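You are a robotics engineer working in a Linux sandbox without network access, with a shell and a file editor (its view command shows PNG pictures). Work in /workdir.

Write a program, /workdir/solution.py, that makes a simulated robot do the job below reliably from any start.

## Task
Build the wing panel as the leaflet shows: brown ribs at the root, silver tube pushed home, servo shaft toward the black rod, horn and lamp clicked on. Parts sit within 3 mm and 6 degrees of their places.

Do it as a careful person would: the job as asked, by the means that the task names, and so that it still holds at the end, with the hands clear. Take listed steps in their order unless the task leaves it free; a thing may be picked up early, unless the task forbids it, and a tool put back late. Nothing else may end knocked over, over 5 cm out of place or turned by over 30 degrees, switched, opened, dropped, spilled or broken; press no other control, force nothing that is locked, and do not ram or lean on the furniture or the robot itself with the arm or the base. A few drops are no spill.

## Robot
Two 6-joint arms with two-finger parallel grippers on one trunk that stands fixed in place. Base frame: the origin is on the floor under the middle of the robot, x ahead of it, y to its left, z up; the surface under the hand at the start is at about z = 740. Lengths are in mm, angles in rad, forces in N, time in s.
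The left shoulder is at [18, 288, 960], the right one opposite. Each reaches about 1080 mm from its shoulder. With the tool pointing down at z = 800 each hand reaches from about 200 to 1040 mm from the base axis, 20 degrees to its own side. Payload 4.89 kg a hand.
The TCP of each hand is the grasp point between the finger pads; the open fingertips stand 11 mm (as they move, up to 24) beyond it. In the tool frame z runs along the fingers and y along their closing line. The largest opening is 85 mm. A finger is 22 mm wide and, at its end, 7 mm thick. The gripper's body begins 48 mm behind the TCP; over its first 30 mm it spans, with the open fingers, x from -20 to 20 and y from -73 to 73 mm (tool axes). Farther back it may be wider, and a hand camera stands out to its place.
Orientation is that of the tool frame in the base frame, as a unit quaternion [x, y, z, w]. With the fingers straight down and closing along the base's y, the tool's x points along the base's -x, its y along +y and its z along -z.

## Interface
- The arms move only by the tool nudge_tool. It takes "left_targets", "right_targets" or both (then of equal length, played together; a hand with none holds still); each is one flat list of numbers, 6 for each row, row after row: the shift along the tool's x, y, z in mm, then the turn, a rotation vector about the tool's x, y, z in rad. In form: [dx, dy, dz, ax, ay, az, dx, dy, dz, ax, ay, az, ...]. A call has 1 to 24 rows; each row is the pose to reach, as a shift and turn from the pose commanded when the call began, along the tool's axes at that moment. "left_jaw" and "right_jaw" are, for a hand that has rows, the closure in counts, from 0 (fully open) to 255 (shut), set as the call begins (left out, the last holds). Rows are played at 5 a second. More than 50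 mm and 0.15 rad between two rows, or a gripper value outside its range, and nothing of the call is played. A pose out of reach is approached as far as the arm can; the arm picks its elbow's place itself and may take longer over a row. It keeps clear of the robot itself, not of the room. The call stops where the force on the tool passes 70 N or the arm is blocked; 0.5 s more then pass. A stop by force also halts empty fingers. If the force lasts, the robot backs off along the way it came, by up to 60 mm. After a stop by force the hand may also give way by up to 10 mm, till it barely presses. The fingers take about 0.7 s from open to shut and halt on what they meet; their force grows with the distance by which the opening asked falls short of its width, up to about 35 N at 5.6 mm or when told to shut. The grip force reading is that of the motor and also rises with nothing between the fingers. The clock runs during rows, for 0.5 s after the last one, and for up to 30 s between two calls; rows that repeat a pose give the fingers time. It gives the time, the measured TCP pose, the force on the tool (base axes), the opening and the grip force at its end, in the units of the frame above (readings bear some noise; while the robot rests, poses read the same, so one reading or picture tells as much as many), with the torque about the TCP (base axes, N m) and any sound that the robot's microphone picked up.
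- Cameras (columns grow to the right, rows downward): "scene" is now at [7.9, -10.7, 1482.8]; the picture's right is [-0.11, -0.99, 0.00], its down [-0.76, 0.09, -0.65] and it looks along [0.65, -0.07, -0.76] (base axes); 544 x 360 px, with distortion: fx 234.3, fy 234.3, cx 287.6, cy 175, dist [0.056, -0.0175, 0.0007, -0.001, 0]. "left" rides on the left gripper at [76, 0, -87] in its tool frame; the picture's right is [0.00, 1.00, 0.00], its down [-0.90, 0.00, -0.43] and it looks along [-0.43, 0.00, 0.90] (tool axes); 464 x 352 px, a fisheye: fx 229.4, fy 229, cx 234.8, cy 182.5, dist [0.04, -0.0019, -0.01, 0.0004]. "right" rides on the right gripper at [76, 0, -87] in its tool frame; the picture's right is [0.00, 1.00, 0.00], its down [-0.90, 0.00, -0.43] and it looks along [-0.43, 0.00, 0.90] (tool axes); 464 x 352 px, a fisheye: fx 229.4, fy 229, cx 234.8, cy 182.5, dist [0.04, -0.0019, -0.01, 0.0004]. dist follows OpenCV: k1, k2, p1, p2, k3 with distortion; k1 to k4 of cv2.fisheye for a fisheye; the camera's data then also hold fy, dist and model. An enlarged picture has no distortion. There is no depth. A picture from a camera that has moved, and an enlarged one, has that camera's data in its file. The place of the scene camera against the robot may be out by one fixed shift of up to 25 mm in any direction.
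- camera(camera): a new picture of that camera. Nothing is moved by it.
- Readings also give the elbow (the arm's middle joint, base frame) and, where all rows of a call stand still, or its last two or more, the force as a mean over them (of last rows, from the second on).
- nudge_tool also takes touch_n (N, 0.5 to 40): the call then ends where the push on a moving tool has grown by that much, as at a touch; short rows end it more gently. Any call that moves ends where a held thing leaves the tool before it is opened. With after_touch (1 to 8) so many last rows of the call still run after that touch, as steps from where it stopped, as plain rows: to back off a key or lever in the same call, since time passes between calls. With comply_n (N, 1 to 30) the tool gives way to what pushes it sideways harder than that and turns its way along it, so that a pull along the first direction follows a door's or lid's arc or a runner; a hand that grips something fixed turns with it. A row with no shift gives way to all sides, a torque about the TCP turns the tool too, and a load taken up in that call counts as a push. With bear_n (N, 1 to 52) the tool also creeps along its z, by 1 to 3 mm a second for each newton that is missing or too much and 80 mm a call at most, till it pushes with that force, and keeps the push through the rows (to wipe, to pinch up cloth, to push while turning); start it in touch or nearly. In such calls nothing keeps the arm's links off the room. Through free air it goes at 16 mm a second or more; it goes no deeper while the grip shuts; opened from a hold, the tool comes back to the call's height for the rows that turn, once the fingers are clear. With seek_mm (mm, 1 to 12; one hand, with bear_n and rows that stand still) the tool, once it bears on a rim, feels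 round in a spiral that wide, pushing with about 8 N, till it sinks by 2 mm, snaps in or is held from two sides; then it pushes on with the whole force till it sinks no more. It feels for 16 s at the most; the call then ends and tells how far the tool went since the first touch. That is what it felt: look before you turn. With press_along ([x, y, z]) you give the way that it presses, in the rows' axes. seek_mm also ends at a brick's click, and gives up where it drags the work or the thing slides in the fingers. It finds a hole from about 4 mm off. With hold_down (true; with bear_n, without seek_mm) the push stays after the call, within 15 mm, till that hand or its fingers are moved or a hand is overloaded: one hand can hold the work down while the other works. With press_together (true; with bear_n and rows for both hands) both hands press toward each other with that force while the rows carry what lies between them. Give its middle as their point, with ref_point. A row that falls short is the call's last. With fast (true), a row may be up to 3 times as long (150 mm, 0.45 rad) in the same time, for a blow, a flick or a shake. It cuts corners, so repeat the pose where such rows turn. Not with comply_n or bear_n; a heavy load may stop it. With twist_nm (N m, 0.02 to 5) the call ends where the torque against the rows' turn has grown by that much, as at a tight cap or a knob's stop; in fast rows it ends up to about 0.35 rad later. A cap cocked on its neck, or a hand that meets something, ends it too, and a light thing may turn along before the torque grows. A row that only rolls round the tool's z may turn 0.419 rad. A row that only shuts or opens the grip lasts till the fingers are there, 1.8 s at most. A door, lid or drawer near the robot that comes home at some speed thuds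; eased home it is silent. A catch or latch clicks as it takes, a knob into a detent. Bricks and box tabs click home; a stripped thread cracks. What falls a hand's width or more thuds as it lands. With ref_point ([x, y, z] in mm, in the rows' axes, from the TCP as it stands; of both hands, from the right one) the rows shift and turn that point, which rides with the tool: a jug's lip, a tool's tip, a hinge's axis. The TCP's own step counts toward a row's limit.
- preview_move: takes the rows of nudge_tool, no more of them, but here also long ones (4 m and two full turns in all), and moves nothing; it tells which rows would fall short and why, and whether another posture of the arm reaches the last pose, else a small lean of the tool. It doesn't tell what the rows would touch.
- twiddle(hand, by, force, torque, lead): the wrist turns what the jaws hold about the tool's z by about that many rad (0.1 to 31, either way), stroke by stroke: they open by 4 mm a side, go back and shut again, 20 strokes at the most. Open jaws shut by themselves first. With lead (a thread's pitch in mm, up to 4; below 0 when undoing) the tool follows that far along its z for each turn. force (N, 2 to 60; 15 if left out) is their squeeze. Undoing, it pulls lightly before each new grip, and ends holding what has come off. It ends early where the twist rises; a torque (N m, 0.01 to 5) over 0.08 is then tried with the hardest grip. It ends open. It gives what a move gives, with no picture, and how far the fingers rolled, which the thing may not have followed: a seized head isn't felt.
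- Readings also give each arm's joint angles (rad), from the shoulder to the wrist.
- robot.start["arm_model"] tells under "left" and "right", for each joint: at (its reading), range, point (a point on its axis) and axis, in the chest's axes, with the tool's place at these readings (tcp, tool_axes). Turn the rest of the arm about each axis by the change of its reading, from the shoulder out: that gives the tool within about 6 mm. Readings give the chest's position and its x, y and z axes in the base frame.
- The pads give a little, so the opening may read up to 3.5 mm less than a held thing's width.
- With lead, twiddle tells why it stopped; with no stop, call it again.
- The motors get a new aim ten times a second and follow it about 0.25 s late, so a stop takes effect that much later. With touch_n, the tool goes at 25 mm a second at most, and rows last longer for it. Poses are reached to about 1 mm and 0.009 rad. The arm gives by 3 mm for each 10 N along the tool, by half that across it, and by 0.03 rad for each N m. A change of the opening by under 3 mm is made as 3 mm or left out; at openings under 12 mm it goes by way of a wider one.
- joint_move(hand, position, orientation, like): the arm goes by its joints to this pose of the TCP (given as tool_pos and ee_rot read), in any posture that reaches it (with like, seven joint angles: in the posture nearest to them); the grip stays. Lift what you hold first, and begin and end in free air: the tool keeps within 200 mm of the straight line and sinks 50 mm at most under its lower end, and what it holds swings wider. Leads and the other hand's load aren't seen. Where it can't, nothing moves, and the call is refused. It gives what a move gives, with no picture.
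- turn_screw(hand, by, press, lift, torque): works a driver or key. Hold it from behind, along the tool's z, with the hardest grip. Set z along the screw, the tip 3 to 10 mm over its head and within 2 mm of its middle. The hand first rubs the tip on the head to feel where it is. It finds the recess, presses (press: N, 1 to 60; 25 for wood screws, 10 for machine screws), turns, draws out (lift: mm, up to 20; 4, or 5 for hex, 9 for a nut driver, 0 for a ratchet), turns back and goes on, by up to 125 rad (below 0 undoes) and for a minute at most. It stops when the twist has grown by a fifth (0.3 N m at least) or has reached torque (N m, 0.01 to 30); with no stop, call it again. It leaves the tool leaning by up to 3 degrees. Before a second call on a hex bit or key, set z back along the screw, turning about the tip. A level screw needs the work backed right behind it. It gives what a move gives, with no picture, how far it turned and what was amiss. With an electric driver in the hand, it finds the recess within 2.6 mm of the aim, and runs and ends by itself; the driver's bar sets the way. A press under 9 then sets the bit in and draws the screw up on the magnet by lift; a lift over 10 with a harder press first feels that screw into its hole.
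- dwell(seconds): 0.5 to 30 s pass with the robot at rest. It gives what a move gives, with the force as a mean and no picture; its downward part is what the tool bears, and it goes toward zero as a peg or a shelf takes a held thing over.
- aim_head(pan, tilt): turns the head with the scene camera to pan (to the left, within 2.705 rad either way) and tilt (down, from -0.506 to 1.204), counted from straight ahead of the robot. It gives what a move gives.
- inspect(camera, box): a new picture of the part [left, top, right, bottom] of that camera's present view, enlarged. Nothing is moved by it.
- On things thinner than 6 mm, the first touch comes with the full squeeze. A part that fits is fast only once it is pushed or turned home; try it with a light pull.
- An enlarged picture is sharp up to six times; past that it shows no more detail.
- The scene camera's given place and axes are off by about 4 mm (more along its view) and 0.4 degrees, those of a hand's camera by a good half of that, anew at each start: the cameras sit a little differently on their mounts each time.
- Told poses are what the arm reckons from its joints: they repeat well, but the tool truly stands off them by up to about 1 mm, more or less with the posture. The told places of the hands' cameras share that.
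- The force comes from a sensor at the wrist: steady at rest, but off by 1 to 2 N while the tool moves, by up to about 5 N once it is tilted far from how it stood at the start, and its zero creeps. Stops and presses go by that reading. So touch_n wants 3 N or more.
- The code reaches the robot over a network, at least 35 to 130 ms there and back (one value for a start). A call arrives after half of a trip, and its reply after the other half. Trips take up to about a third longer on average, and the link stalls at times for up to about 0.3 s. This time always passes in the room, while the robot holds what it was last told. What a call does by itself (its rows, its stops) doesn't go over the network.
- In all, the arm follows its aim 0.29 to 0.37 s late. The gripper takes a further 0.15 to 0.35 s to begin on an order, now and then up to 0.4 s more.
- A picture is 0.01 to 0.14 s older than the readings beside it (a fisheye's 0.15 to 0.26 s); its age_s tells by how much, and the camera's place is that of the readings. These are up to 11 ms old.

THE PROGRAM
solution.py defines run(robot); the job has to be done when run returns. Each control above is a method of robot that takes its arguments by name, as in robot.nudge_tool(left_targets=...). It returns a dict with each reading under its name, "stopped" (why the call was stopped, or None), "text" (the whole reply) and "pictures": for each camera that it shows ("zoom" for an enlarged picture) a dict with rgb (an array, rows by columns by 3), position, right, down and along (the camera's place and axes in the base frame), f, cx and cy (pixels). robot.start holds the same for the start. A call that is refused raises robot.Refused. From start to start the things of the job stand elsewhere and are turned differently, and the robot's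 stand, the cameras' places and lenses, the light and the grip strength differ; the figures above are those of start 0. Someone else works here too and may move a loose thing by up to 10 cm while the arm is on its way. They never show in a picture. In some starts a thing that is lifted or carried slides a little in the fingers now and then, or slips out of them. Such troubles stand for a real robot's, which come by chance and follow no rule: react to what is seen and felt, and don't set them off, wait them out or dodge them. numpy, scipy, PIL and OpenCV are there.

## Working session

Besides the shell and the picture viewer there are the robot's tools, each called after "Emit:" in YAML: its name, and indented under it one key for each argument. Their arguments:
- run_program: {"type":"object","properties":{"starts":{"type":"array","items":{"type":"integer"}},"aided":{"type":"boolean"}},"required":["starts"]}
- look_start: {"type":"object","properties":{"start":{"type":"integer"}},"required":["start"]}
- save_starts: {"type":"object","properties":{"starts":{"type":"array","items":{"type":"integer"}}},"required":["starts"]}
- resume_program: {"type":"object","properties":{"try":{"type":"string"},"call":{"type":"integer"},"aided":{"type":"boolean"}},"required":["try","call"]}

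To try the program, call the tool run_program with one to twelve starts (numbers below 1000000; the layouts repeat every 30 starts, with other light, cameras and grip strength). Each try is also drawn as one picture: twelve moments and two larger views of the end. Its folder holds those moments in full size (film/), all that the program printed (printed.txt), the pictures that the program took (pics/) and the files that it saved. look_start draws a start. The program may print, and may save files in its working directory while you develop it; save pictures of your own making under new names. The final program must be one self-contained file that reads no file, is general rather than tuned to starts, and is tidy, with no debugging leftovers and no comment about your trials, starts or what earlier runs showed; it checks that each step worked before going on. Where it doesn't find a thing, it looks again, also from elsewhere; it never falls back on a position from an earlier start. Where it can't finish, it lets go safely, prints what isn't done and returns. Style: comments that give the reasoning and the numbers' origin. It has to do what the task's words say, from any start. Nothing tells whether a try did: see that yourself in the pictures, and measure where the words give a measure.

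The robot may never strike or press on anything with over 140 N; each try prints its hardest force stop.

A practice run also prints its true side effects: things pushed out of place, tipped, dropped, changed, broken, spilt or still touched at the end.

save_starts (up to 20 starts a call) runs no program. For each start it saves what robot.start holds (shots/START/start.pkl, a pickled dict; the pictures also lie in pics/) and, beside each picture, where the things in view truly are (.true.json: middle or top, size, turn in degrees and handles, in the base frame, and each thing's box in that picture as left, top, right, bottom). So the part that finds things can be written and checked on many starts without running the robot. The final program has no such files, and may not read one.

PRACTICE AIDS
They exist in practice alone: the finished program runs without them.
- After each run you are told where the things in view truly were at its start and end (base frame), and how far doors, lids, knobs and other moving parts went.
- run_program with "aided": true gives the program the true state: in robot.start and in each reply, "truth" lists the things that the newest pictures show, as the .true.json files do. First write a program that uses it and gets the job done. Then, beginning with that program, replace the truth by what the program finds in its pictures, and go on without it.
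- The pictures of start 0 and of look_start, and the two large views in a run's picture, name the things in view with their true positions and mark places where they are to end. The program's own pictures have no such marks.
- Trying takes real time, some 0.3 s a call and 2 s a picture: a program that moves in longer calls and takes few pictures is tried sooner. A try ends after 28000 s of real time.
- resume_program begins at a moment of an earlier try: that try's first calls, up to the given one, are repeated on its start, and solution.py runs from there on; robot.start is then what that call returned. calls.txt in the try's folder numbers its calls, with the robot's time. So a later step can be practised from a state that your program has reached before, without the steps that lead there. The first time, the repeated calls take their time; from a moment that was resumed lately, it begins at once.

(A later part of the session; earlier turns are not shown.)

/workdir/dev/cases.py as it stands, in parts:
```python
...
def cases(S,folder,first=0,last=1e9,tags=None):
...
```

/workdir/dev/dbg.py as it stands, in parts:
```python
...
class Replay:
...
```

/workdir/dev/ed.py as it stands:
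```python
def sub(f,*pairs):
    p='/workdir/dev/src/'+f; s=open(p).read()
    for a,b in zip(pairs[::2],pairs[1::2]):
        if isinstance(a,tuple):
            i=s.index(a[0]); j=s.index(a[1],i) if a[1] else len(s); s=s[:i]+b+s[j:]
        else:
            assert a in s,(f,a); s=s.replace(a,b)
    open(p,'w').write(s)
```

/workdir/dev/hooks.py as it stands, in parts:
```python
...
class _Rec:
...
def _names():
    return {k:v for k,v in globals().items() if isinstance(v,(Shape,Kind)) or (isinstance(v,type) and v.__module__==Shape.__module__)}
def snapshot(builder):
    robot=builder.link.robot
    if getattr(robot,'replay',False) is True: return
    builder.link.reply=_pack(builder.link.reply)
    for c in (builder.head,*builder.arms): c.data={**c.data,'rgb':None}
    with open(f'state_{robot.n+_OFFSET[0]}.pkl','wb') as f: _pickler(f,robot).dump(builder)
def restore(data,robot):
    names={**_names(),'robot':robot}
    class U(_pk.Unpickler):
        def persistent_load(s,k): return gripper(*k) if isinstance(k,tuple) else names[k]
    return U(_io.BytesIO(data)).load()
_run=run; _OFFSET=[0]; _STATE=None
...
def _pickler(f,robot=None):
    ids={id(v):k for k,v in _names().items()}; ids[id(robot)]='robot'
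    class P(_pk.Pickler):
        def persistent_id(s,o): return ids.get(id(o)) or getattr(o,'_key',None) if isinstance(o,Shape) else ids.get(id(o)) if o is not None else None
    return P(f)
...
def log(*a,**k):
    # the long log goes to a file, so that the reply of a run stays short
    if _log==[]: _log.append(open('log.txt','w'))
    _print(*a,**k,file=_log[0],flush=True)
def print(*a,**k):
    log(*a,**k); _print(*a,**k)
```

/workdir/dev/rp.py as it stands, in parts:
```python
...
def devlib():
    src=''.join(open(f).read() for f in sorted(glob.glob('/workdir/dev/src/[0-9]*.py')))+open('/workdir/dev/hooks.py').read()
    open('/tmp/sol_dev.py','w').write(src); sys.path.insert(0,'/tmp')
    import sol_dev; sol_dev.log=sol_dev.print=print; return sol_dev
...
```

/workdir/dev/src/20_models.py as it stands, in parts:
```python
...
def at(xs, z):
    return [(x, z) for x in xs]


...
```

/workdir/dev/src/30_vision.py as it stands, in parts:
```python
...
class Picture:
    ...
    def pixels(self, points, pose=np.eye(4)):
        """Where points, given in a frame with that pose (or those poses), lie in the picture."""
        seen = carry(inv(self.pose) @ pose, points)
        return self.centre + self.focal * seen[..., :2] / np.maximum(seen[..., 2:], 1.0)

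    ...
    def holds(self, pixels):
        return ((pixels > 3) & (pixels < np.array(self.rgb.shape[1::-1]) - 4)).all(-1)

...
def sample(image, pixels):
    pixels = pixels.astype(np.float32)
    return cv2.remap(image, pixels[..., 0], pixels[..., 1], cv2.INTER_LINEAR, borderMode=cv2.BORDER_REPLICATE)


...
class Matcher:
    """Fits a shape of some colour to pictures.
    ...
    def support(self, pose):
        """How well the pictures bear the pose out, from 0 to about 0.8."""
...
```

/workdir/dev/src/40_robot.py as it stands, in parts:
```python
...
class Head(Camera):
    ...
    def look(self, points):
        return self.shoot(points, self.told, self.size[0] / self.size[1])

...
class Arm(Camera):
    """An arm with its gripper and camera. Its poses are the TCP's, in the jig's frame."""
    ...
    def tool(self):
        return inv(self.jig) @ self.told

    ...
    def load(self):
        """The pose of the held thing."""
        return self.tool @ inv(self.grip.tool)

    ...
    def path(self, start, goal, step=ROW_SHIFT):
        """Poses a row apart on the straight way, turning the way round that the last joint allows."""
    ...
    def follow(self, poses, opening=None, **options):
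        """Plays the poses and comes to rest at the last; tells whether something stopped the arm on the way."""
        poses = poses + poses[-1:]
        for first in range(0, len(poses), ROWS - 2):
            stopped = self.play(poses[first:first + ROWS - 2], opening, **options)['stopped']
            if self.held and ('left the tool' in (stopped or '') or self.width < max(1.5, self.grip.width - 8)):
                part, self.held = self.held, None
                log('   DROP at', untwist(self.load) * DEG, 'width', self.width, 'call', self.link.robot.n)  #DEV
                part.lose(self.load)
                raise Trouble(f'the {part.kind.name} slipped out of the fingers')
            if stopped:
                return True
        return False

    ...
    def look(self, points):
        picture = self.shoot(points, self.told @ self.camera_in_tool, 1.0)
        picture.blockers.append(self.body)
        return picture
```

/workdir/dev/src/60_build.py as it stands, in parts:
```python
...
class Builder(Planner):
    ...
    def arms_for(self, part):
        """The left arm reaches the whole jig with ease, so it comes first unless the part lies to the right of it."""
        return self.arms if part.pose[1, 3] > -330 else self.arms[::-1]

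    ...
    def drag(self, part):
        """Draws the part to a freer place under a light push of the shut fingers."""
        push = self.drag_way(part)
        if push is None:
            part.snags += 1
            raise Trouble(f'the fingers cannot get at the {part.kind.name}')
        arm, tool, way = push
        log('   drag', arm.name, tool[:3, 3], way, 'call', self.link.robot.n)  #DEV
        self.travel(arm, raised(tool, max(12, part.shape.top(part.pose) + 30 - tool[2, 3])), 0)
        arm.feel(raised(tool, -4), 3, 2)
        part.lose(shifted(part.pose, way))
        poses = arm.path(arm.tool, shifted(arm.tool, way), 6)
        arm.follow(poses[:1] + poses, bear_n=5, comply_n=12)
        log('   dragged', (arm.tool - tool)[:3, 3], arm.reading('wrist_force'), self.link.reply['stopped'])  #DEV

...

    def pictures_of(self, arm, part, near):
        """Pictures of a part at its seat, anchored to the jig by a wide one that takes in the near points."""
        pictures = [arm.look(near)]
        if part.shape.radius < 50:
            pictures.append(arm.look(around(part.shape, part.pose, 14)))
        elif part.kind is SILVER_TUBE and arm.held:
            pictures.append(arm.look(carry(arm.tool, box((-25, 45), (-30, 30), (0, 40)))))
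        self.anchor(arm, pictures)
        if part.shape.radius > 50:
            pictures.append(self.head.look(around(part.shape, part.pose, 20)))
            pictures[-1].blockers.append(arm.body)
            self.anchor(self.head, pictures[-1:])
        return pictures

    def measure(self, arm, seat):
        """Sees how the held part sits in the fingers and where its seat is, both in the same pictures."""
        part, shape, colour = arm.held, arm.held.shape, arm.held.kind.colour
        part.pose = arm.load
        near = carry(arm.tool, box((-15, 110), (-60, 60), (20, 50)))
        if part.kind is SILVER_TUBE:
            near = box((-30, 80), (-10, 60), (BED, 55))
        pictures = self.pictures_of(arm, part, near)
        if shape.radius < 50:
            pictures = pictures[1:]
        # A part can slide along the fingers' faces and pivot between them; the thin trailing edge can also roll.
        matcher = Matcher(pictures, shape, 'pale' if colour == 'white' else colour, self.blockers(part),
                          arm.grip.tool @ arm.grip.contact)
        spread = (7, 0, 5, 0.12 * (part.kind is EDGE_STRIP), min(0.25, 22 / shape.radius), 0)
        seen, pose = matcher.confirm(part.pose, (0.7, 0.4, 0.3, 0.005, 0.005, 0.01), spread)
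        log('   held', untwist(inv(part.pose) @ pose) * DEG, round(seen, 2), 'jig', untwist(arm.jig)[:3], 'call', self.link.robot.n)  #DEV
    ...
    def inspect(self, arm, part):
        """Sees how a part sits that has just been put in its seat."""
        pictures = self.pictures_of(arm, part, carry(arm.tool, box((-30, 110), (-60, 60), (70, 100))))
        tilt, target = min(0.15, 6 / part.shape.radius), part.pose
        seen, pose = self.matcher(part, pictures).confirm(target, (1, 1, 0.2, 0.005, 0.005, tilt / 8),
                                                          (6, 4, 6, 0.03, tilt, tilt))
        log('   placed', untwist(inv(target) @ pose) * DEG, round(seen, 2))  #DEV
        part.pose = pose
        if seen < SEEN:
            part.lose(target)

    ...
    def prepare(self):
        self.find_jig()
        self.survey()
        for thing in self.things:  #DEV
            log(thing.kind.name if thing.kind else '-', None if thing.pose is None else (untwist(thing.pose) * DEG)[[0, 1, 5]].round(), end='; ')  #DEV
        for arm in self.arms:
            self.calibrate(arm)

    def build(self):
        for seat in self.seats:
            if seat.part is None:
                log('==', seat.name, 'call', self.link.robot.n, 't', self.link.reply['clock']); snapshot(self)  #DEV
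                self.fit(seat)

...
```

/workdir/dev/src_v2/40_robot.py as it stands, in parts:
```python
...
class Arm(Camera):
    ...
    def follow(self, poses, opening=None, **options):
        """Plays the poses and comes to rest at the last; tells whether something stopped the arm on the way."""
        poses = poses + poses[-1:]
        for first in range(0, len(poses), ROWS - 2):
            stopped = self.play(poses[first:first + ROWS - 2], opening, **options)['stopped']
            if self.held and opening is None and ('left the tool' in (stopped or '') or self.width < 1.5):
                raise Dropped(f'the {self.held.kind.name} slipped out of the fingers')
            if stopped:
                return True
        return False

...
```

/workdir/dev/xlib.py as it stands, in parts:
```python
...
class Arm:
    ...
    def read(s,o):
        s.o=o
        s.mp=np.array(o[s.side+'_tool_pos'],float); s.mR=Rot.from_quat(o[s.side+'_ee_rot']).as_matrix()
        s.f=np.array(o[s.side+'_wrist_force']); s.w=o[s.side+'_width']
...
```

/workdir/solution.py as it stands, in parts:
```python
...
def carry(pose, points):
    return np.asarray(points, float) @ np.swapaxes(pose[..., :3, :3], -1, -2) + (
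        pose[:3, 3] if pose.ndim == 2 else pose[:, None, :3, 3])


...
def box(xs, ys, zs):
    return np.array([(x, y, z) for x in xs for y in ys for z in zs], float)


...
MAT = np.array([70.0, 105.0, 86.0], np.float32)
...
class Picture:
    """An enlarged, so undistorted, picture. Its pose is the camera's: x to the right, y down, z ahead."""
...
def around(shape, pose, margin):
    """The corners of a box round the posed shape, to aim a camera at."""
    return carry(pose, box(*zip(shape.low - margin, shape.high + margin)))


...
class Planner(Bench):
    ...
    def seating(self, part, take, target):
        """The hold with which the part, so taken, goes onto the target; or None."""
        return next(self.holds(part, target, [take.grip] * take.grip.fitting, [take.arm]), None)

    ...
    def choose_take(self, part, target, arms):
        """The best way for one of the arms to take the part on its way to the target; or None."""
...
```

```bash
cd /workdir; cat > /tmp/e.py <<'E'
import sys; sys.path.insert(0,'/workdir/dev')
from ed import sub
sub('60_build.py',"bear_n=5, comply_n=12)","bear_n=5)",
"def pictures_of(self, arm, part, near):","def pictures_of(self, arm, part, target, near):",
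"arm.look(around(part.shape, part.pose, 14))","arm.look(np.vstack([around(part.shape, pose, 10) for pose in (part.pose, target)]))",
"self.pictures_of(arm, part, near)","self.pictures_of(arm, part, seat.target, near)",
"""        pictures = self.pictures_of(arm, part, carry(arm.tool, box((-30, 110), (-60, 60), (70, 100))))
        tilt, target = min(0.15, 6 / part.shape.radius), part.pose
""","""        tilt, target = min(0.15, 6 / part.shape.radius), part.pose
        pictures = self.pictures_of(arm, part, target, carry(arm.tool, box((-30, 110), (-60, 60), (70, 100))))
""")
sub('40_robot.py',"self.width < max(1.5, self.grip.width - 8)","self.width < 1.5")
E
python /tmp/e.py
cat >> dev/hooks.py <<'E'
# fault injection: the fingers are opened for a moment somewhere along a carry
_FAULTS={}; _fault={'rng':None,'due':{}}
_grasp=Builder.grasp
def _faulty_grasp(self,part,hold):
    _grasp(self,part,hold)
    if _fault['rng'] is None: _fault['rng']=np.random.default_rng([_FAULTS.get('seed',0),int(abs(self.left.jig[1,3])*7)])
    rng=_fault['rng']; p=_FAULTS.get(part.kind.name,_FAULTS.get('all',0)); first=not hasattr(part,'_tried'); part._tried=True
    _fault['due'][hold.arm.name]=int(rng.integers(2,_FAULTS.get('rows',22))) if first and rng.random()<p else None
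Builder.grasp=_faulty_grasp
_play=Arm.play
def _faulty_play(self,poses,opening=None,**o):
    due=_fault['due'].get(self.name)
    if due is None or not self.held or o: return _play(self,poses,opening,**o)
    if due>=len(poses):
        _fault['due'][self.name]-=len(poses); return _play(self,poses,opening,**o)
    _fault['due'][self.name]=None; log('   INJECT')
    if due>1: _play(self,poses[:due-1])
    _play(self,poses[max(due-1,0):due+2],self.width+12)
    _play(self,[self.tool],0); return _play(self,[self.tool])
Arm.play=_faulty_play
E
cat > dev/build.sh <<'E'
#!/bin/bash
# [FAULTS="{...}"] build.sh [final | state-file]
cd /workdir
if [ "$1" = final ]; then cat dev/src/[0-9]*.py | grep -v '#DEV$' > solution.py; else cat dev/src/[0-9]*.py dev/hooks.py > solution.py
  if [ -n "$FAULTS" ]; then echo "_FAULTS.update($FAULTS)" >> solution.py; fi
  if [ -n "$1" ]; then python -c "
import sys,zlib,base64,re
f=sys.argv[1]; print('_STATE=%r; _OFFSET[0]=%s'%(base64.b64encode(zlib.compress(open(f,'rb').read())).decode(),re.findall(r'state_(\d+)',f)[0]))" $1 >> solution.py; fi
fi
python -c "import ast;ast.parse(open('/workdir/solution.py').read())"
E
python - <<'E'
import re
s=open('/workdir/dev/hooks.py').read()
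s=s.replace("""    with open(f'state_{robot.n+_OFFSET[0]}.pkl','wb') as f: _pickler(f,robot).dump(builder)""",
"""    o=builder.overview; builder.overview=(cv2.imencode('.jpg',cv2.resize(o.rgb,None,fx=.25,fy=.25,interpolation=cv2.INTER_AREA))[1],o.focal/4,o.centre/4,o.pose,o.mat)
    with open(f'state_{robot.n+_OFFSET[0]}.pkl','wb') as f: _pickler(f,robot).dump(builder)
    builder.overview=o""")
s=s.replace("""    return U(_io.BytesIO(data)).load()""","""    b=U(_io.BytesIO(data)).load()
    if isinstance(getattr(b,'overview',None),tuple): b.overview=Picture(cv2.imdecode(b.overview[0],1),*b.overview[1:4],b.overview[4]); b.overview.mat=MAT
    return b""")
s=s.replace("isinstance(v,(Shape,Kind))","isinstance(v,(Shape,Kind))")
open('/workdir/dev/hooks.py','w').write(s)
E
dev/build.sh; cd /tmp; timeout 500 python - <<'E'
import sys,time; sys.path.insert(0,'/workdir/dev')
from rp import *
S=devlib(); S.SHOW[0]=lambda *a:None
r=Replay('/workdir/runs/020_start4'); b=S.Builder(r); t=time.time()
b.prepare(); print('\nprepared',time.time()-t,r.n)
for seat in b.seats:
    part=next(p for p in b.things if p.kind is seat.kind and not p.placed); t=time.time()
    k=b.choose_take(part,seat.target,b.arms_for(part)); dt=time.time()-t
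    h=b.seating(part,k,seat.target)
    print(seat.name,k.arm.name,S.carry(k.grip.tool,k.grip.contact[:3,3]),k.grip.tool[:3,2],round(k.cost,1),k.play,h and (round(h.cost,1),h.play),round(dt,1))
    part.pose=seat.target; part.placed=True; seat.part=part
E
```

```text
     near 0.6 [-0.21 -0.14  0.26  0.   -0.   -0.03] far 0.6 [-0.23 -0.14  0.28  0.   -0.   -0.03]
     ways [0.59, 0.43]
     ways [0.13, 0.11]
     ways [0.14, 0.15]
     ways [0.77, 0.53]
     ways [0.32, 0.22]
     ways [0.44, 0.31]
- [0. 0. 0.]; - [ 244. -165.    5.]; - [  95. -522.  -13.]; balsa rib [ 114. -434.  -13.]; brown rib [ 108. -463.  -13.]; balsa rib [ 101. -492.  -13.]; balsa rib [  95. -522.  -13.]; brown rib [  88. -551.  -13.]; balsa rib [  81. -580.  -13.]; brown rib [  75. -610.  -13.]; spar [-125. -131.  -90.]; spar [-193. -131.  -90.]; spar [-159. -131.  -90.]; - [-159. -131.  -90.]; trailing edge [ 27. 251.  -5.]; black rod [ 24. 207.  -5.]; silver tube [ 20. 172.  -4.]; - [ 24. 207.  -5.]; wing tip [-114. -586.  -29.]; servo mount [ 176.  100. -118.]; lamp [-164. -369.   24.]; horn [-78.  91. 180.]; servo [ -1.  57. -51.]; 
prepared 18.200469970703125 40
lower spar right [51.5  0.   3. ] [ 0.  0. -1.] 2.7 10 (3.3, 10) 2.9
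rib 1 right [ 0.  0. 19.] [ 0.  0. -1.] 0.0 10 (0.1, 10) 0.1
rib 2 right [ 0.  0. 19.] [ 0.  0. -1.] 0.0 10 (0.1, 10) 0.0
rib 3 right [ 0.  0. 19.] [ 0.  0. -1.] 0.0 10 (0.1, 10) 0.0
rib 4 right [ 0.  0. 19.] [ 0.  0. -1.] 0.0 10 (0.0, 10) 0.0
rib 5 right [ 0.  0. 19.] [ 0.  0. -1.] 0.0 10 (0.0, 10) 0.0
rib 6 right [ 0.  0. 19.] [ 0.  0. -1.] 0.0 10 (0.0, 10) 0.0
rib 7 right [ 0.  0. 19.] [ 0.  0. -1.] 0.0 10 (0.0, 10) 0.0
wing tip right [ 0.  0. 17.] [ 0.  0. -1.] 0.3 10 (0.3, 10) 0.1
front top spar left [6.5 0.  3. ] [ 0.  0. -1.] 0.1 10 (0.1, 10) 0.1
rear top spar left [6.5 0.  3. ] [ 0.  0. -1.] 0.1 10 (0.1, 10) 0.1
trailing edge left [-44.5   0.    2. ] [ 0.  0. -1.] 0.0 10 (0.1, 10) 0.1
black rod left [ 6.5 -0.   3. ] [ 0.  0. -1.] 0.0 10 (0.1, 10) 0.1
silver tube left [85.  0.  4.] [-0.72  0.   -0.7 ] 4.0 10 (3.6, 10) 0.1
servo mount left [0. 0. 9.] [ 0.  0. -1.] 0.2 10 (0.0, 10) 0.1
servo left [-3.  0. 25.] [ 0.  0. -1.] 0.1 10 (0.0, 10) 0.0
lamp right [0. 0. 5.] [ 0.  0. -1.] 1.0 10 (0.3, 10) 0.4
horn left [0.  0.  4.5] [ 0.  0. -1.] 1.2 10 (0.3, 10) 0.1
```

Emit:
run_program:
  starts: [1,8]
  aided: true

```text
start 1: the program ran to its end; ended at 722 s after 537 calls; force stops 0; side effects: none; picture: runs/021_start1/film.png
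truly, at the start (base frame, mm): spruce spar middle [491.0, 57.0, 757.0], turned -92.0 degrees; spruce spar middle [525.0, 55.0, 757.0], turned -92.0 degrees; spruce spar middle [559.0, 54.0, 757.0], turned -92.0 degrees; plywood rib middle [737.0, -354.0, 759.0], turned -88.0 degrees; plywood rib middle [734.0, -264.0, 759.0], turned -88.0 degrees; plywood rib middle [739.0, -414.0, 759.0], turned -88.0 degrees; balsa rib middle [733.0, -234.0, 759.0], turned -88.0 degrees; balsa rib middle [736.0, -324.0, 759.0], turned -88.0 degrees; balsa rib middle [738.0, -384.0, 759.0], turned -88.0 degrees; balsa rib middle [735.0, -294.0, 759.0], turned -88.0 degrees; white wing tip middle [538.0, -437.0, 757.0], turned -91.0 degrees; carbon rod middle [660.0, 439.0, 757.0], turned 4.0 degrees; aluminium joiner tube middle [663.0, 403.0, 758.0], turned 4.0 degrees; trailing edge strip middle [658.0, 482.0, 756.0], turned 4.0 degrees; servo mount middle [887.0, 371.0, 747.0], turned -126.0 degrees; aileron servo middle [587.0, 289.0, 757.0], turned -130.0 degrees
truly, at the end (base frame, mm): spruce spar middle [728.0, 51.0, 787.0], turned -90.0 degrees; spruce spar middle [668.0, 51.0, 795.0], turned -90.0 degrees; spruce spar middle [668.0, 51.0, 773.0], turned -90.0 degrees; plywood rib middle [693.0, 170.0, 784.0], turned -90.0 degrees; plywood rib middle [694.0, 215.0, 784.0], turned -90.0 degrees; plywood rib middle [693.0, 125.0, 784.0], turned -90.0 degrees; balsa rib middle [693.0, 80.0, 784.0], turned -90.0 degrees; balsa rib middle [693.0, -35.0, 784.0], turned -90.0 degrees; balsa rib middle [693.0, -75.0, 784.0], turned -90.0 degrees; balsa rib middle [693.0, 35.0, 784.0], turned -90.0 degrees; white wing tip middle [693.0, -122.0, 787.0], turned -90.0 degrees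; carbon rod middle [623.0, 52.0, 788.0], turned -90.0 degrees; aluminium joiner tube middle [690.0, 175.0, 783.0], turned 90.0 degrees; trailing edge strip middle [791.0, 58.0, 772.0], turned -90.0 degrees; servo mount middle [699.0, 1.0, 793.0], turned -90.0 degrees; aileron servo middle [700.0, 0.0, 797.0], turned 0.0 degrees
The wing panel is built.

start 8: the program ran to its end; ended at 1100 s after 787 calls; force stops 0; side effects: none; picture: runs/021_start8/film.png
truly, at the start (base frame, mm): spruce spar middle [480.0, 103.0, 757.0], turned -93.0 degrees; spruce spar middle [514.0, 101.0, 757.0], turned -93.0 degrees; spruce spar middle [548.0, 99.0, 757.0], turned -93.0 degrees; plywood rib middle [753.0, -272.0, 759.0], turned -86.0 degrees; plywood rib middle [748.0, -182.0, 759.0], turned -86.0 degrees; plywood rib middle [757.0, -332.0, 759.0], turned -86.0 degrees; balsa rib middle [746.0, -152.0, 759.0], turned -86.0 degrees; balsa rib middle [751.0, -242.0, 759.0], turned -86.0 degrees; balsa rib middle [755.0, -302.0, 759.0], turned -86.0 degrees; balsa rib middle [750.0, -212.0, 759.0], turned -86.0 degrees; white wing tip middle [539.0, -228.0, 757.0], turned 74.0 degrees; carbon rod middle [693.0, 494.0, 757.0], turned 11.0 degrees; aluminium joiner tube middle [700.0, 459.0, 758.0], turned 11.0 degrees; trailing edge strip middle [685.0, 537.0, 756.0], turned 11.0 degrees; servo mount middle [483.0, 350.0, 747.0], turned 103.0 degrees; aileron servo middle [556.0, 312.0, 757.0], turned 65.0 degrees
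truly, at the end (base frame, mm): spruce spar middle [729.0, 101.0, 787.0], turned -90.0 degrees; spruce spar middle [669.0, 102.0, 795.0], turned -90.0 degrees; spruce spar middle [668.0, 101.0, 773.0], turned -90.0 degrees; plywood rib middle [694.0, 220.0, 784.0], turned -90.0 degrees; plywood rib middle [693.0, 265.0, 784.0], turned -90.0 degrees; plywood rib middle [694.0, 175.0, 784.0], turned -90.0 degrees; balsa rib middle [693.0, 130.0, 784.0], turned -90.0 degrees; balsa rib middle [693.0, 15.0, 784.0], turned -90.0 degrees; balsa rib middle [693.0, -25.0, 784.0], turned -90.0 degrees; balsa rib middle [693.0, 85.0, 784.0], turned -90.0 degrees; white wing tip middle [693.0, -72.0, 787.0], turned -90.0 degrees; carbon rod middle [623.0, 101.0, 788.0], turned 90.0 degrees; aluminium joiner tube middle [690.0, 236.0, 783.0], turned 90.0 degrees; trailing edge strip middle [792.0, 108.0, 772.0], turned -90.0 degrees; servo mount middle [699.0, 49.0, 793.0], turned -89.0 degrees; aileron servo middle [699.0, 49.0, 797.0], turned 1.0 degrees
black rod: the black rod does not go home
The wing panel is built.
```

```bash
cd /workdir; sed -n '/== black rod/,/== servo mount/p' runs/021_start8/log.txt | grep -v "near \|ways" | cut -c1-190 | head -120
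```

```text
== black rod call 365 t 441.9
   sight [-4.15 -0.48 -0.02 -0.    0.01  0.27] 0.27
   spots [(0.7, array([ -4., 225.])), (5.0, array([ 122., -168.])), (9.2, array([ 113., -898.]))]
     fits [(0.56, 0.41), (0.53, 0.41), (0.53, 0.4), (0.52, 0.4), (0.51, 0.4)] cover 0.47 odd 0.09
   discover [ -4. 225.  15.] 0.41 (array([ 21.26, 228.62,  17.26]), array([-0.98, -0.2 ,  0.  ]), array([-0.19,  0.94,  0.28])) call 389
   sight [-5.15  0.45 -0.   -0.    0.01 -0.2 ] 0.28
     fits [(0.38, 0.33), (0.37, 0.34), (0.23, 0.33), (0.01, 0.0), (-0.0, 0.06)] cover 0.13 odd 0.02
   discover [ 122. -168.   15.] 0.0 (array([  87.11, -179.57,   17.94]), array([-0.  , -1.  ,  0.02]), array([-0.22,  0.02,  0.97])) call 405
     fits [(0.35, 0.23), (0.35, 0.29), (0.34, 0.3), (0.34, 0.23), (0.33, 0.23)] cover 0.12 odd 0.0
   discover [ 113. -898.   15.] 0.0 (array([  -49.22, -1052.56,     2.99]), array([-1., -0., -0.]), array([ 0.  , -0.79, -0.61])) call 415
     fits [(0.59, 0.42), (0.59, 0.42), (0.58, 0.42), (0.58, 0.42), (0.58, 0.41)] cover 0.48 odd 0.07
   discover [ 22. 229.   0.] 0.42 (array([  8.16, 225.75,  17.81]), array([ 0.98,  0.19, -0.  ]), array([ 0.19, -0.96, -0.2 ])) call 425
   sight [105.95  -0.26  -0.05   0.    -0.     0.26] 0.34
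   grasp left [ 6.5 -0.   3. ] dir [ 0.  0. -1.] w 6.0 lean 0.0 roll -0.16 cost 0.0 call 436
   closed 5.6 miss [-0.1   0.26 -0.33 -0.15  0.05 -0.21] force [0.8, -0.1, -0.1]
   held [-9.63  0.   -0.91 -0.   -1.35 -0.05] 0.32 jig [667.78 265.84 738.45] call 447
   held [ 0.08  0.08 -0.04 -0.   -0.07 -0.05] 0.26 jig [667.63 265.37 738.71] call 450
   feel [0. 0.] [-0.24  0.19  9.07 -0.24  0.08 -0.13] [0.6, 0.1, 0.9]
   held [-0.   -0.17  0.06  0.    0.02  0.13] 0.32 jig [668.01 265.68 738.58] call 456
   held [-7.93 -0.03  0.29  0.   -0.5   0.14] 0.29 jig [667.89 265.57 738.6 ] call 459
   held [ 0.18  0.09 -0.08 -0.    0.   -0.01] 0.29 jig [667.69 265.74 738.41] call 462
   feel [0. 0.] [ 0.29 -0.    9.93 -0.32  0.    0.1 ] [0.8, 0.3, -0.1]
   feel [1. 0.] [-0.41 -0.13 10.13 -0.16  0.    0.09] [0.4, 0.5, 0.4]
   feel [-1.  0.] [ 0.19  1.4   9.13 -0.32  0.    0.1 ] [1.4, -0.1, 1.0]
   feel [0. 1.] [ 0.99  0.56  9.63 -0.16  0.    0.09] [-0.1, 0.0, 2.0]
   feel [ 0. -1.] [-0.71  1.    9.63 -0.32  0.    0.1 ] [0.8, 0.8, 1.2]
   feel [2. 0.] [-0.55 -0.6  10.06  0.33 -0.16  0.25] [-2.4, 0.1, 2.3]
   feel [-2.  0.] [-0.54  2.64  8.26  0.17 -0.16  0.25] [1.0, 0.9, 1.5]
   held [-0.22 -0.04  0.02 -0.    0.06 -0.1 ] 0.32 jig [667.83 265.55 738.75] call 480
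   held [-0.12  0.01 -0.03  0.    0.07  0.06] 0.29 jig [667.64 265.72 739.03] call 483
   feel [0. 0.] [-0.91  0.32  9.3   0.17  0.14  0.19] [0.9, 0.4, 0.6]
   feel [1. 0.] [-0.91 -0.09  9.5   0.17  0.14  0.19] [0.7, 0.1, 0.2]
   feel [-1.  0.] [-0.91  1.38  8.6   0.09 -0.11  0.19] [0.5, 0.2, 1.0]
   feel [0. 1.] [-0.71  0.82  8.8   0.17  0.14  0.19] [-0.1, 0.0, 1.4]
   feel [ 0. -1.] [-1.65  0.82  8.73  0.17 -0.03  0.19] [0.4, 0.4, 1.4]
   feel [2. 0.] [-1.65 -0.92  9.83  0.33 -0.03  0.19] [-1.9, 0.1, 2.9]
   feel [-2.  0.] [-1.55  1.65  8.13  0.01 -0.03  0.19] [0.1, 0.7, 2.5]
black rod: the black rod does not go home
   lay down [-110.   -470.      2.36    0.      0.     90.01] call 499
   spots [(1.0, array([-118., -578.])), (4.4, array([ 122., -282.])), (4.8, array([ 122., -164.])), (4.8, array([ 113., -898.]))]
     fits [(0.82, 0.47), (0.82, 0.47), (0.82, 0.47), (0.82, 0.47), (0.81, 0.47)] cover 0.58 odd 0.0
   discover [-118. -578.   15.] 0.47 (array([-109.81, -575.14,    3.06]), array([-0.,  1., -0.]), array([-0.13,  0.  ,  0.99])) call 522
   sight [ 0.04 -0.52 -0.01 -0.    0.   -0.18] 0.34
   grasp right [6.5 0.  3. ] dir [ 0.  0. -1.] w 6.0 lean 0.0 roll -1.51 cost 3.0 call 533
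   closed 5.6 miss [ 0.06  0.25 -0.45 -0.02 -0.04 -0.24] force [0.5, 0.1, 0.8]
   held [ 0.29 -0.22 -0.02 -0.   -0.11  0.17] 0.54 jig [667.9  265.03 739.61] call 545
   held [ 0.26  0.2  -0.08 -0.    0.06  0.04] 0.55 jig [667.68 265.11 739.69] call 548
   feel [0. 0.] [ 0.39  0.67 -2.22 -0.19  0.13  0.13] [-1.3, 0.1, 5.0]
   placed [ 0.01 -0.41  0.01 -0.   -0.05 -0.05] 0.59
== silver tube call 555 t 666.9
   sight [-2.02 -0.33 -0.03  0.    0.02 -0.38] 0.62
   drag left [ 33.34 195.01  45.82] [14.71  2.95  0.  ] call 561
   dragged [14.89  2.08 -0.07] [-0.9, -0.1, 4.1] None
   spots [(0.3, array([ 37., 198.])), (2.8, array([  61., -179.])), (3.5, array([113., -79.])), (3.9, array([ -44., -147.])), (4.8, array([ 115., -260.])), (5.0, array([ 123., -363.]))]
     fits [(1.24, 0.79), (1.22, 0.78), (1.22, 0.79), (1.22, 0.8), (1.22, 0.8)] cover 0.97 odd 0.04
   discover [ 37. 198.  15.] 0.79 (array([ 43.23, 196.42,  20.3 ]), array([-0.98, -0.21,  0.02]), array([-0.21,  0.98,  0.01])) call 583
   sight [-0.63 -0.05 -0.01 -0.01 -0.01 -0.8 ] 0.57
   drag left [ 43.84 196.6   48.29] [-14.7   -2.97   0.  ] call 587
   dragged [-13.31  -3.18  -2.32] [2.6, -0.1, 5.3] None
   spots [(0.2, array([ 27., 195.])), (2.8, array([  61., -180.])), (3.3, array([113., -93.])), (3.8, array([ -43., -145.])), (4.8, array([ 121., -363.])), (5.3, array([ 115., -272.]))]
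     fits [(1.25, 0.81), (1.24, 0.82), (1.24, 0.82), (1.23, 0.79), (1.22, 0.79)] cover 0.98 odd 0.06
   discover [ 27. 195.  15.] 0.81 (array([ 32.23, 193.84,  20.  ]), array([-0.98, -0.21,  0.01]), array([-0.2 ,  0.94,  0.27])) call 609
   sight [-0.84  0.68  0.19 -0.   -0.01 -0.12] 0.54
   grasp right [85.  0.  4.] dir [-0.72  0.   -0.7 ] w 8.0 lean 0.83 roll 2.41 cost 5.6 call 620
   closed 8.0 miss [-0.18 -0.22  0.6  -0.16 -0.13  0.09] force [-0.3, -0.9, 3.0]
   meeting [  5.58  -0.49 -10.11  -0.41  -3.34   0.53] 0.54
   grasp left [-82.   0.   4.] dir [ 0.72 -0.   -0.7 ] w 8.0 lean 0.86 roll 1.63 cost 3.3 call 637
   closed 7.1 miss [ 0.05  0.32  0.08 -0.28 -0.05  0.05] force [2.4, 2.1, -1.2]
   held [ 7.02  0.16  7.26  0.   -2.16 -0.02] 0.34 jig [668.4  265.33 738.05] call 654
   held [ 2.42  0.34  3.32 -0.   -1.12  0.13] 0.36 jig [668.47 265.13 738.11] call 658
   held [-1.92 -0.3  -3.62  0.    6.24 -0.21] 0.39 jig [668.54 264.85 738.28] call 662
   held [-0.1   0.16 -0.52 -0.02  0.27  0.  ] 0.39 jig [668.54 264.22 738.16] call 666
   feel [0.14 0.11] [ 0.09 -0.32 -0.48 -0.13  0.08  0.08] [2.3, 2.4, -1.5]
   placed [-0.3  -0.29 -0.09  0.    0.08  0.26] 0.37
== servo mount call 680 t 952.5
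```

```bash
cd /workdir; python dev/cases.py runs/021_start8 365 451 4 1 sight,confirm; python -c "
import cv2; im=cv2.imread('/tmp/m.png'); print(im.shape)"
```

```text
(1392, 2176, 3)
```

View /tmp/m.png

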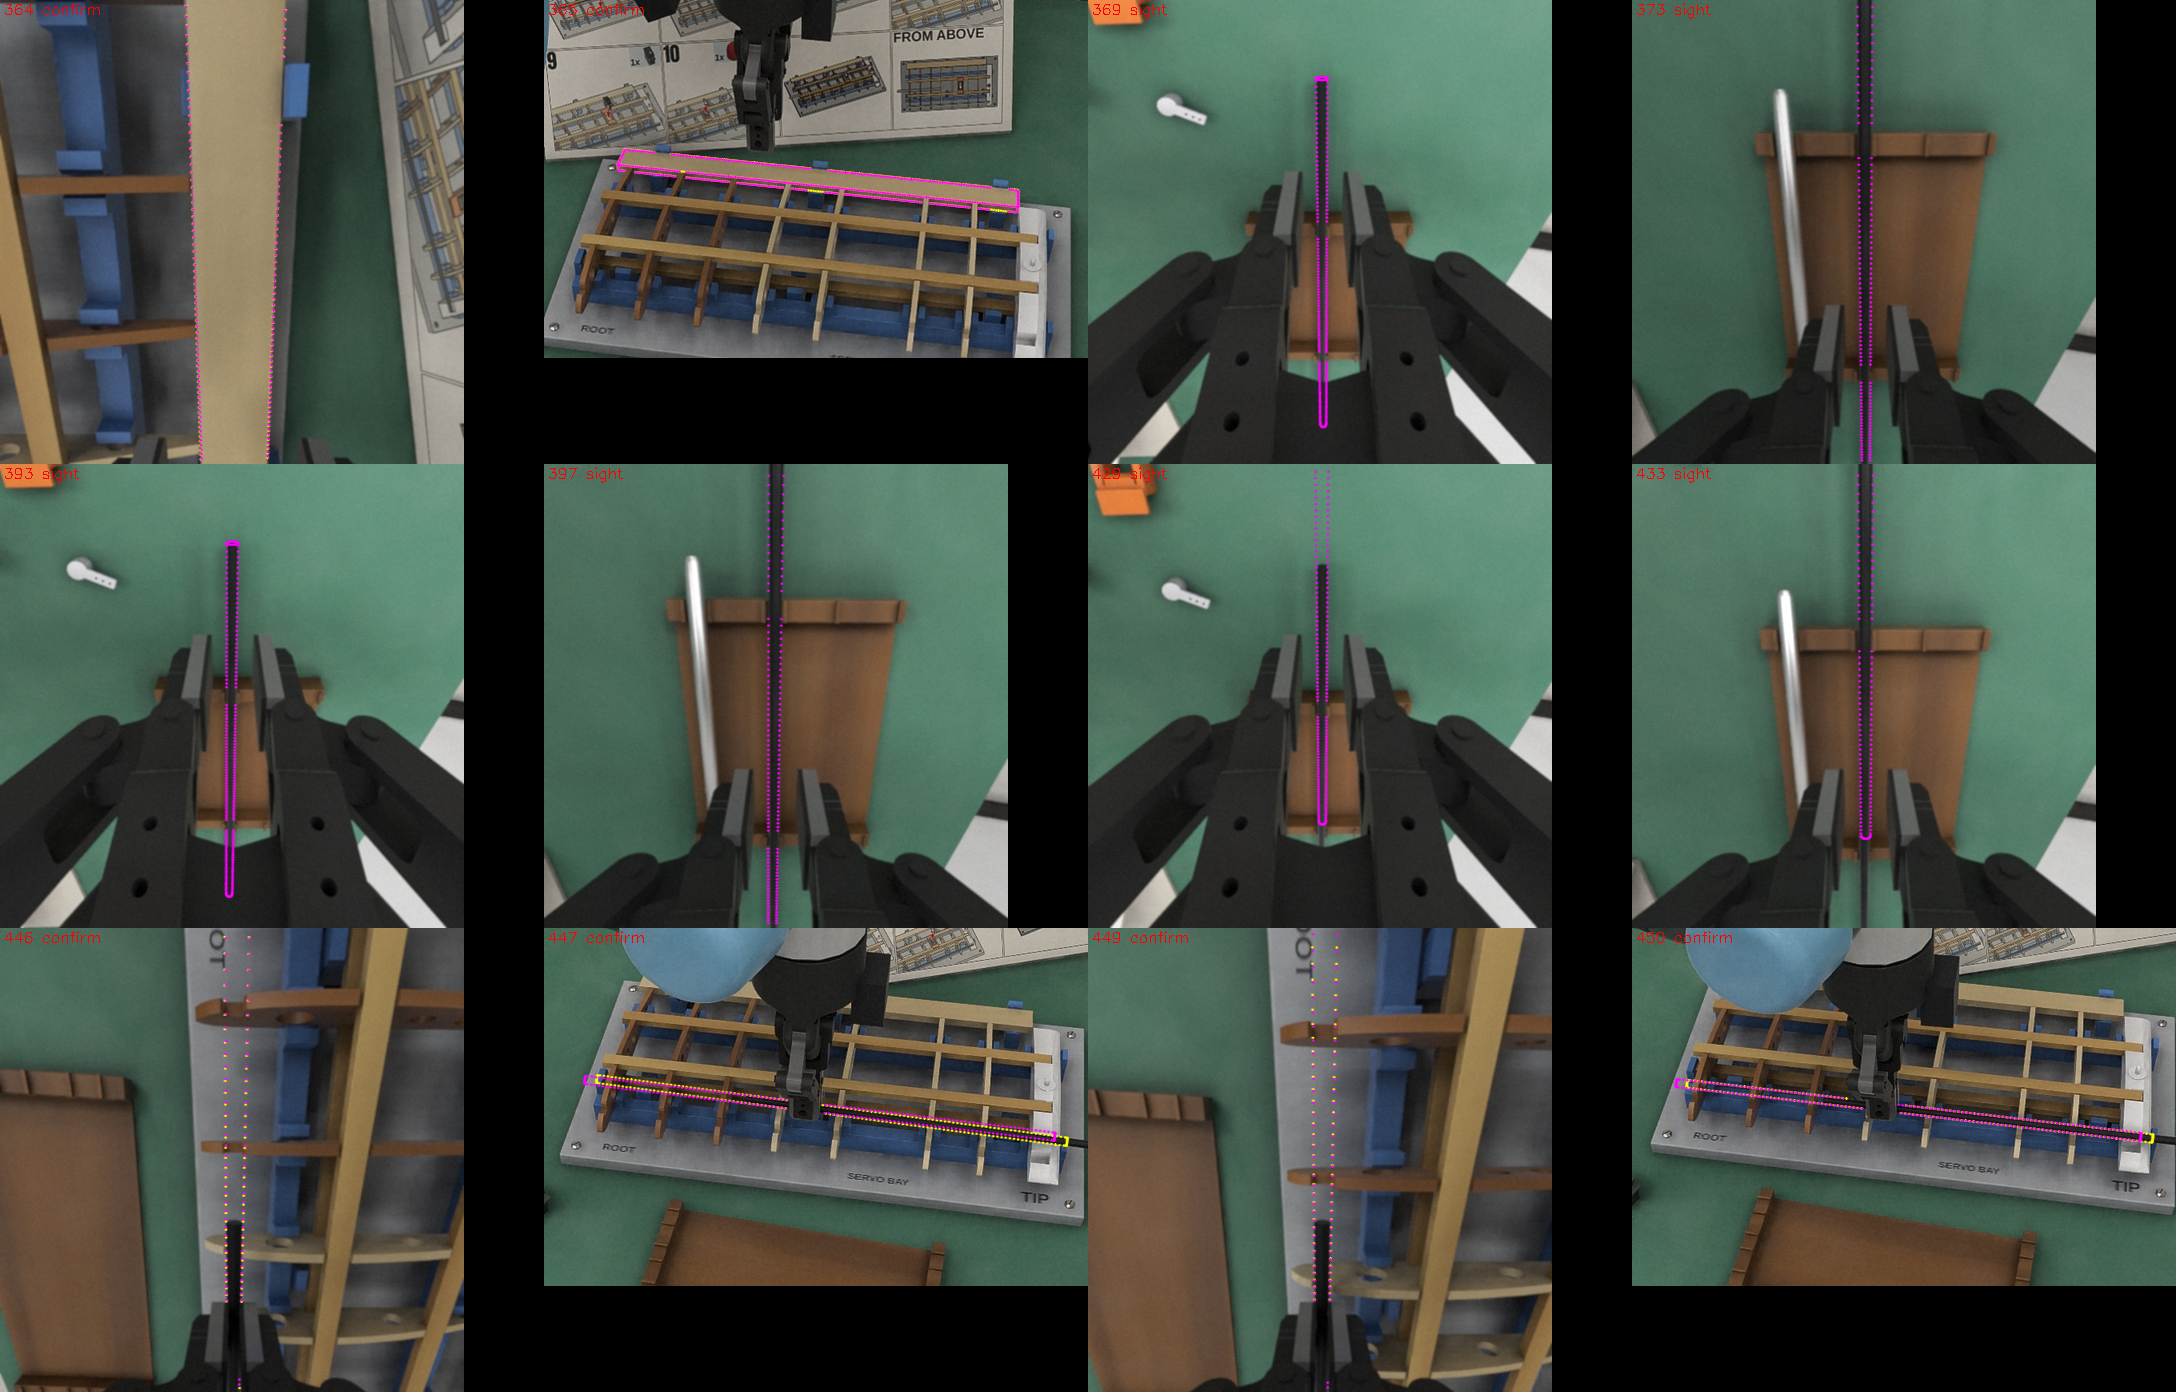

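```bash
cd /workdir; python - <<'E'
import sys; sys.path.insert(0,'dev')
from cases import *
S=devlib()
for f in ('runs/021_start8','runs/021_start1'):
  for tag,pictures,items,extra in cases(S,f,0,1000,['sight']):
    sh,T,bl=items[0]
    if sh is not S.ROD: continue
    for p in pictures:
        pts=np.c_[np.linspace(-170,170,35),np.zeros(35),np.full(35,3)]; at=p.pixels(pts,T); ok=p.holds(at)
        t=S.sample(np.dstack(p.tones).astype(np.float32),at[None])[0][ok]
        print(p.call,np.percentile(t,[20,50,80],axis=0).T.round(2).tolist(),p.mat, round(S.Matcher([p],sh,'black',bl).support(T),2))
    break
E
python dev/cases.py runs/021_start8 630 680 4 1 confirm
```

```text
Traceback (most recent call last):
  File "<stdin>", line 11, in <module>
AttributeError: 'Picture' object has no attribute 'mat'
```

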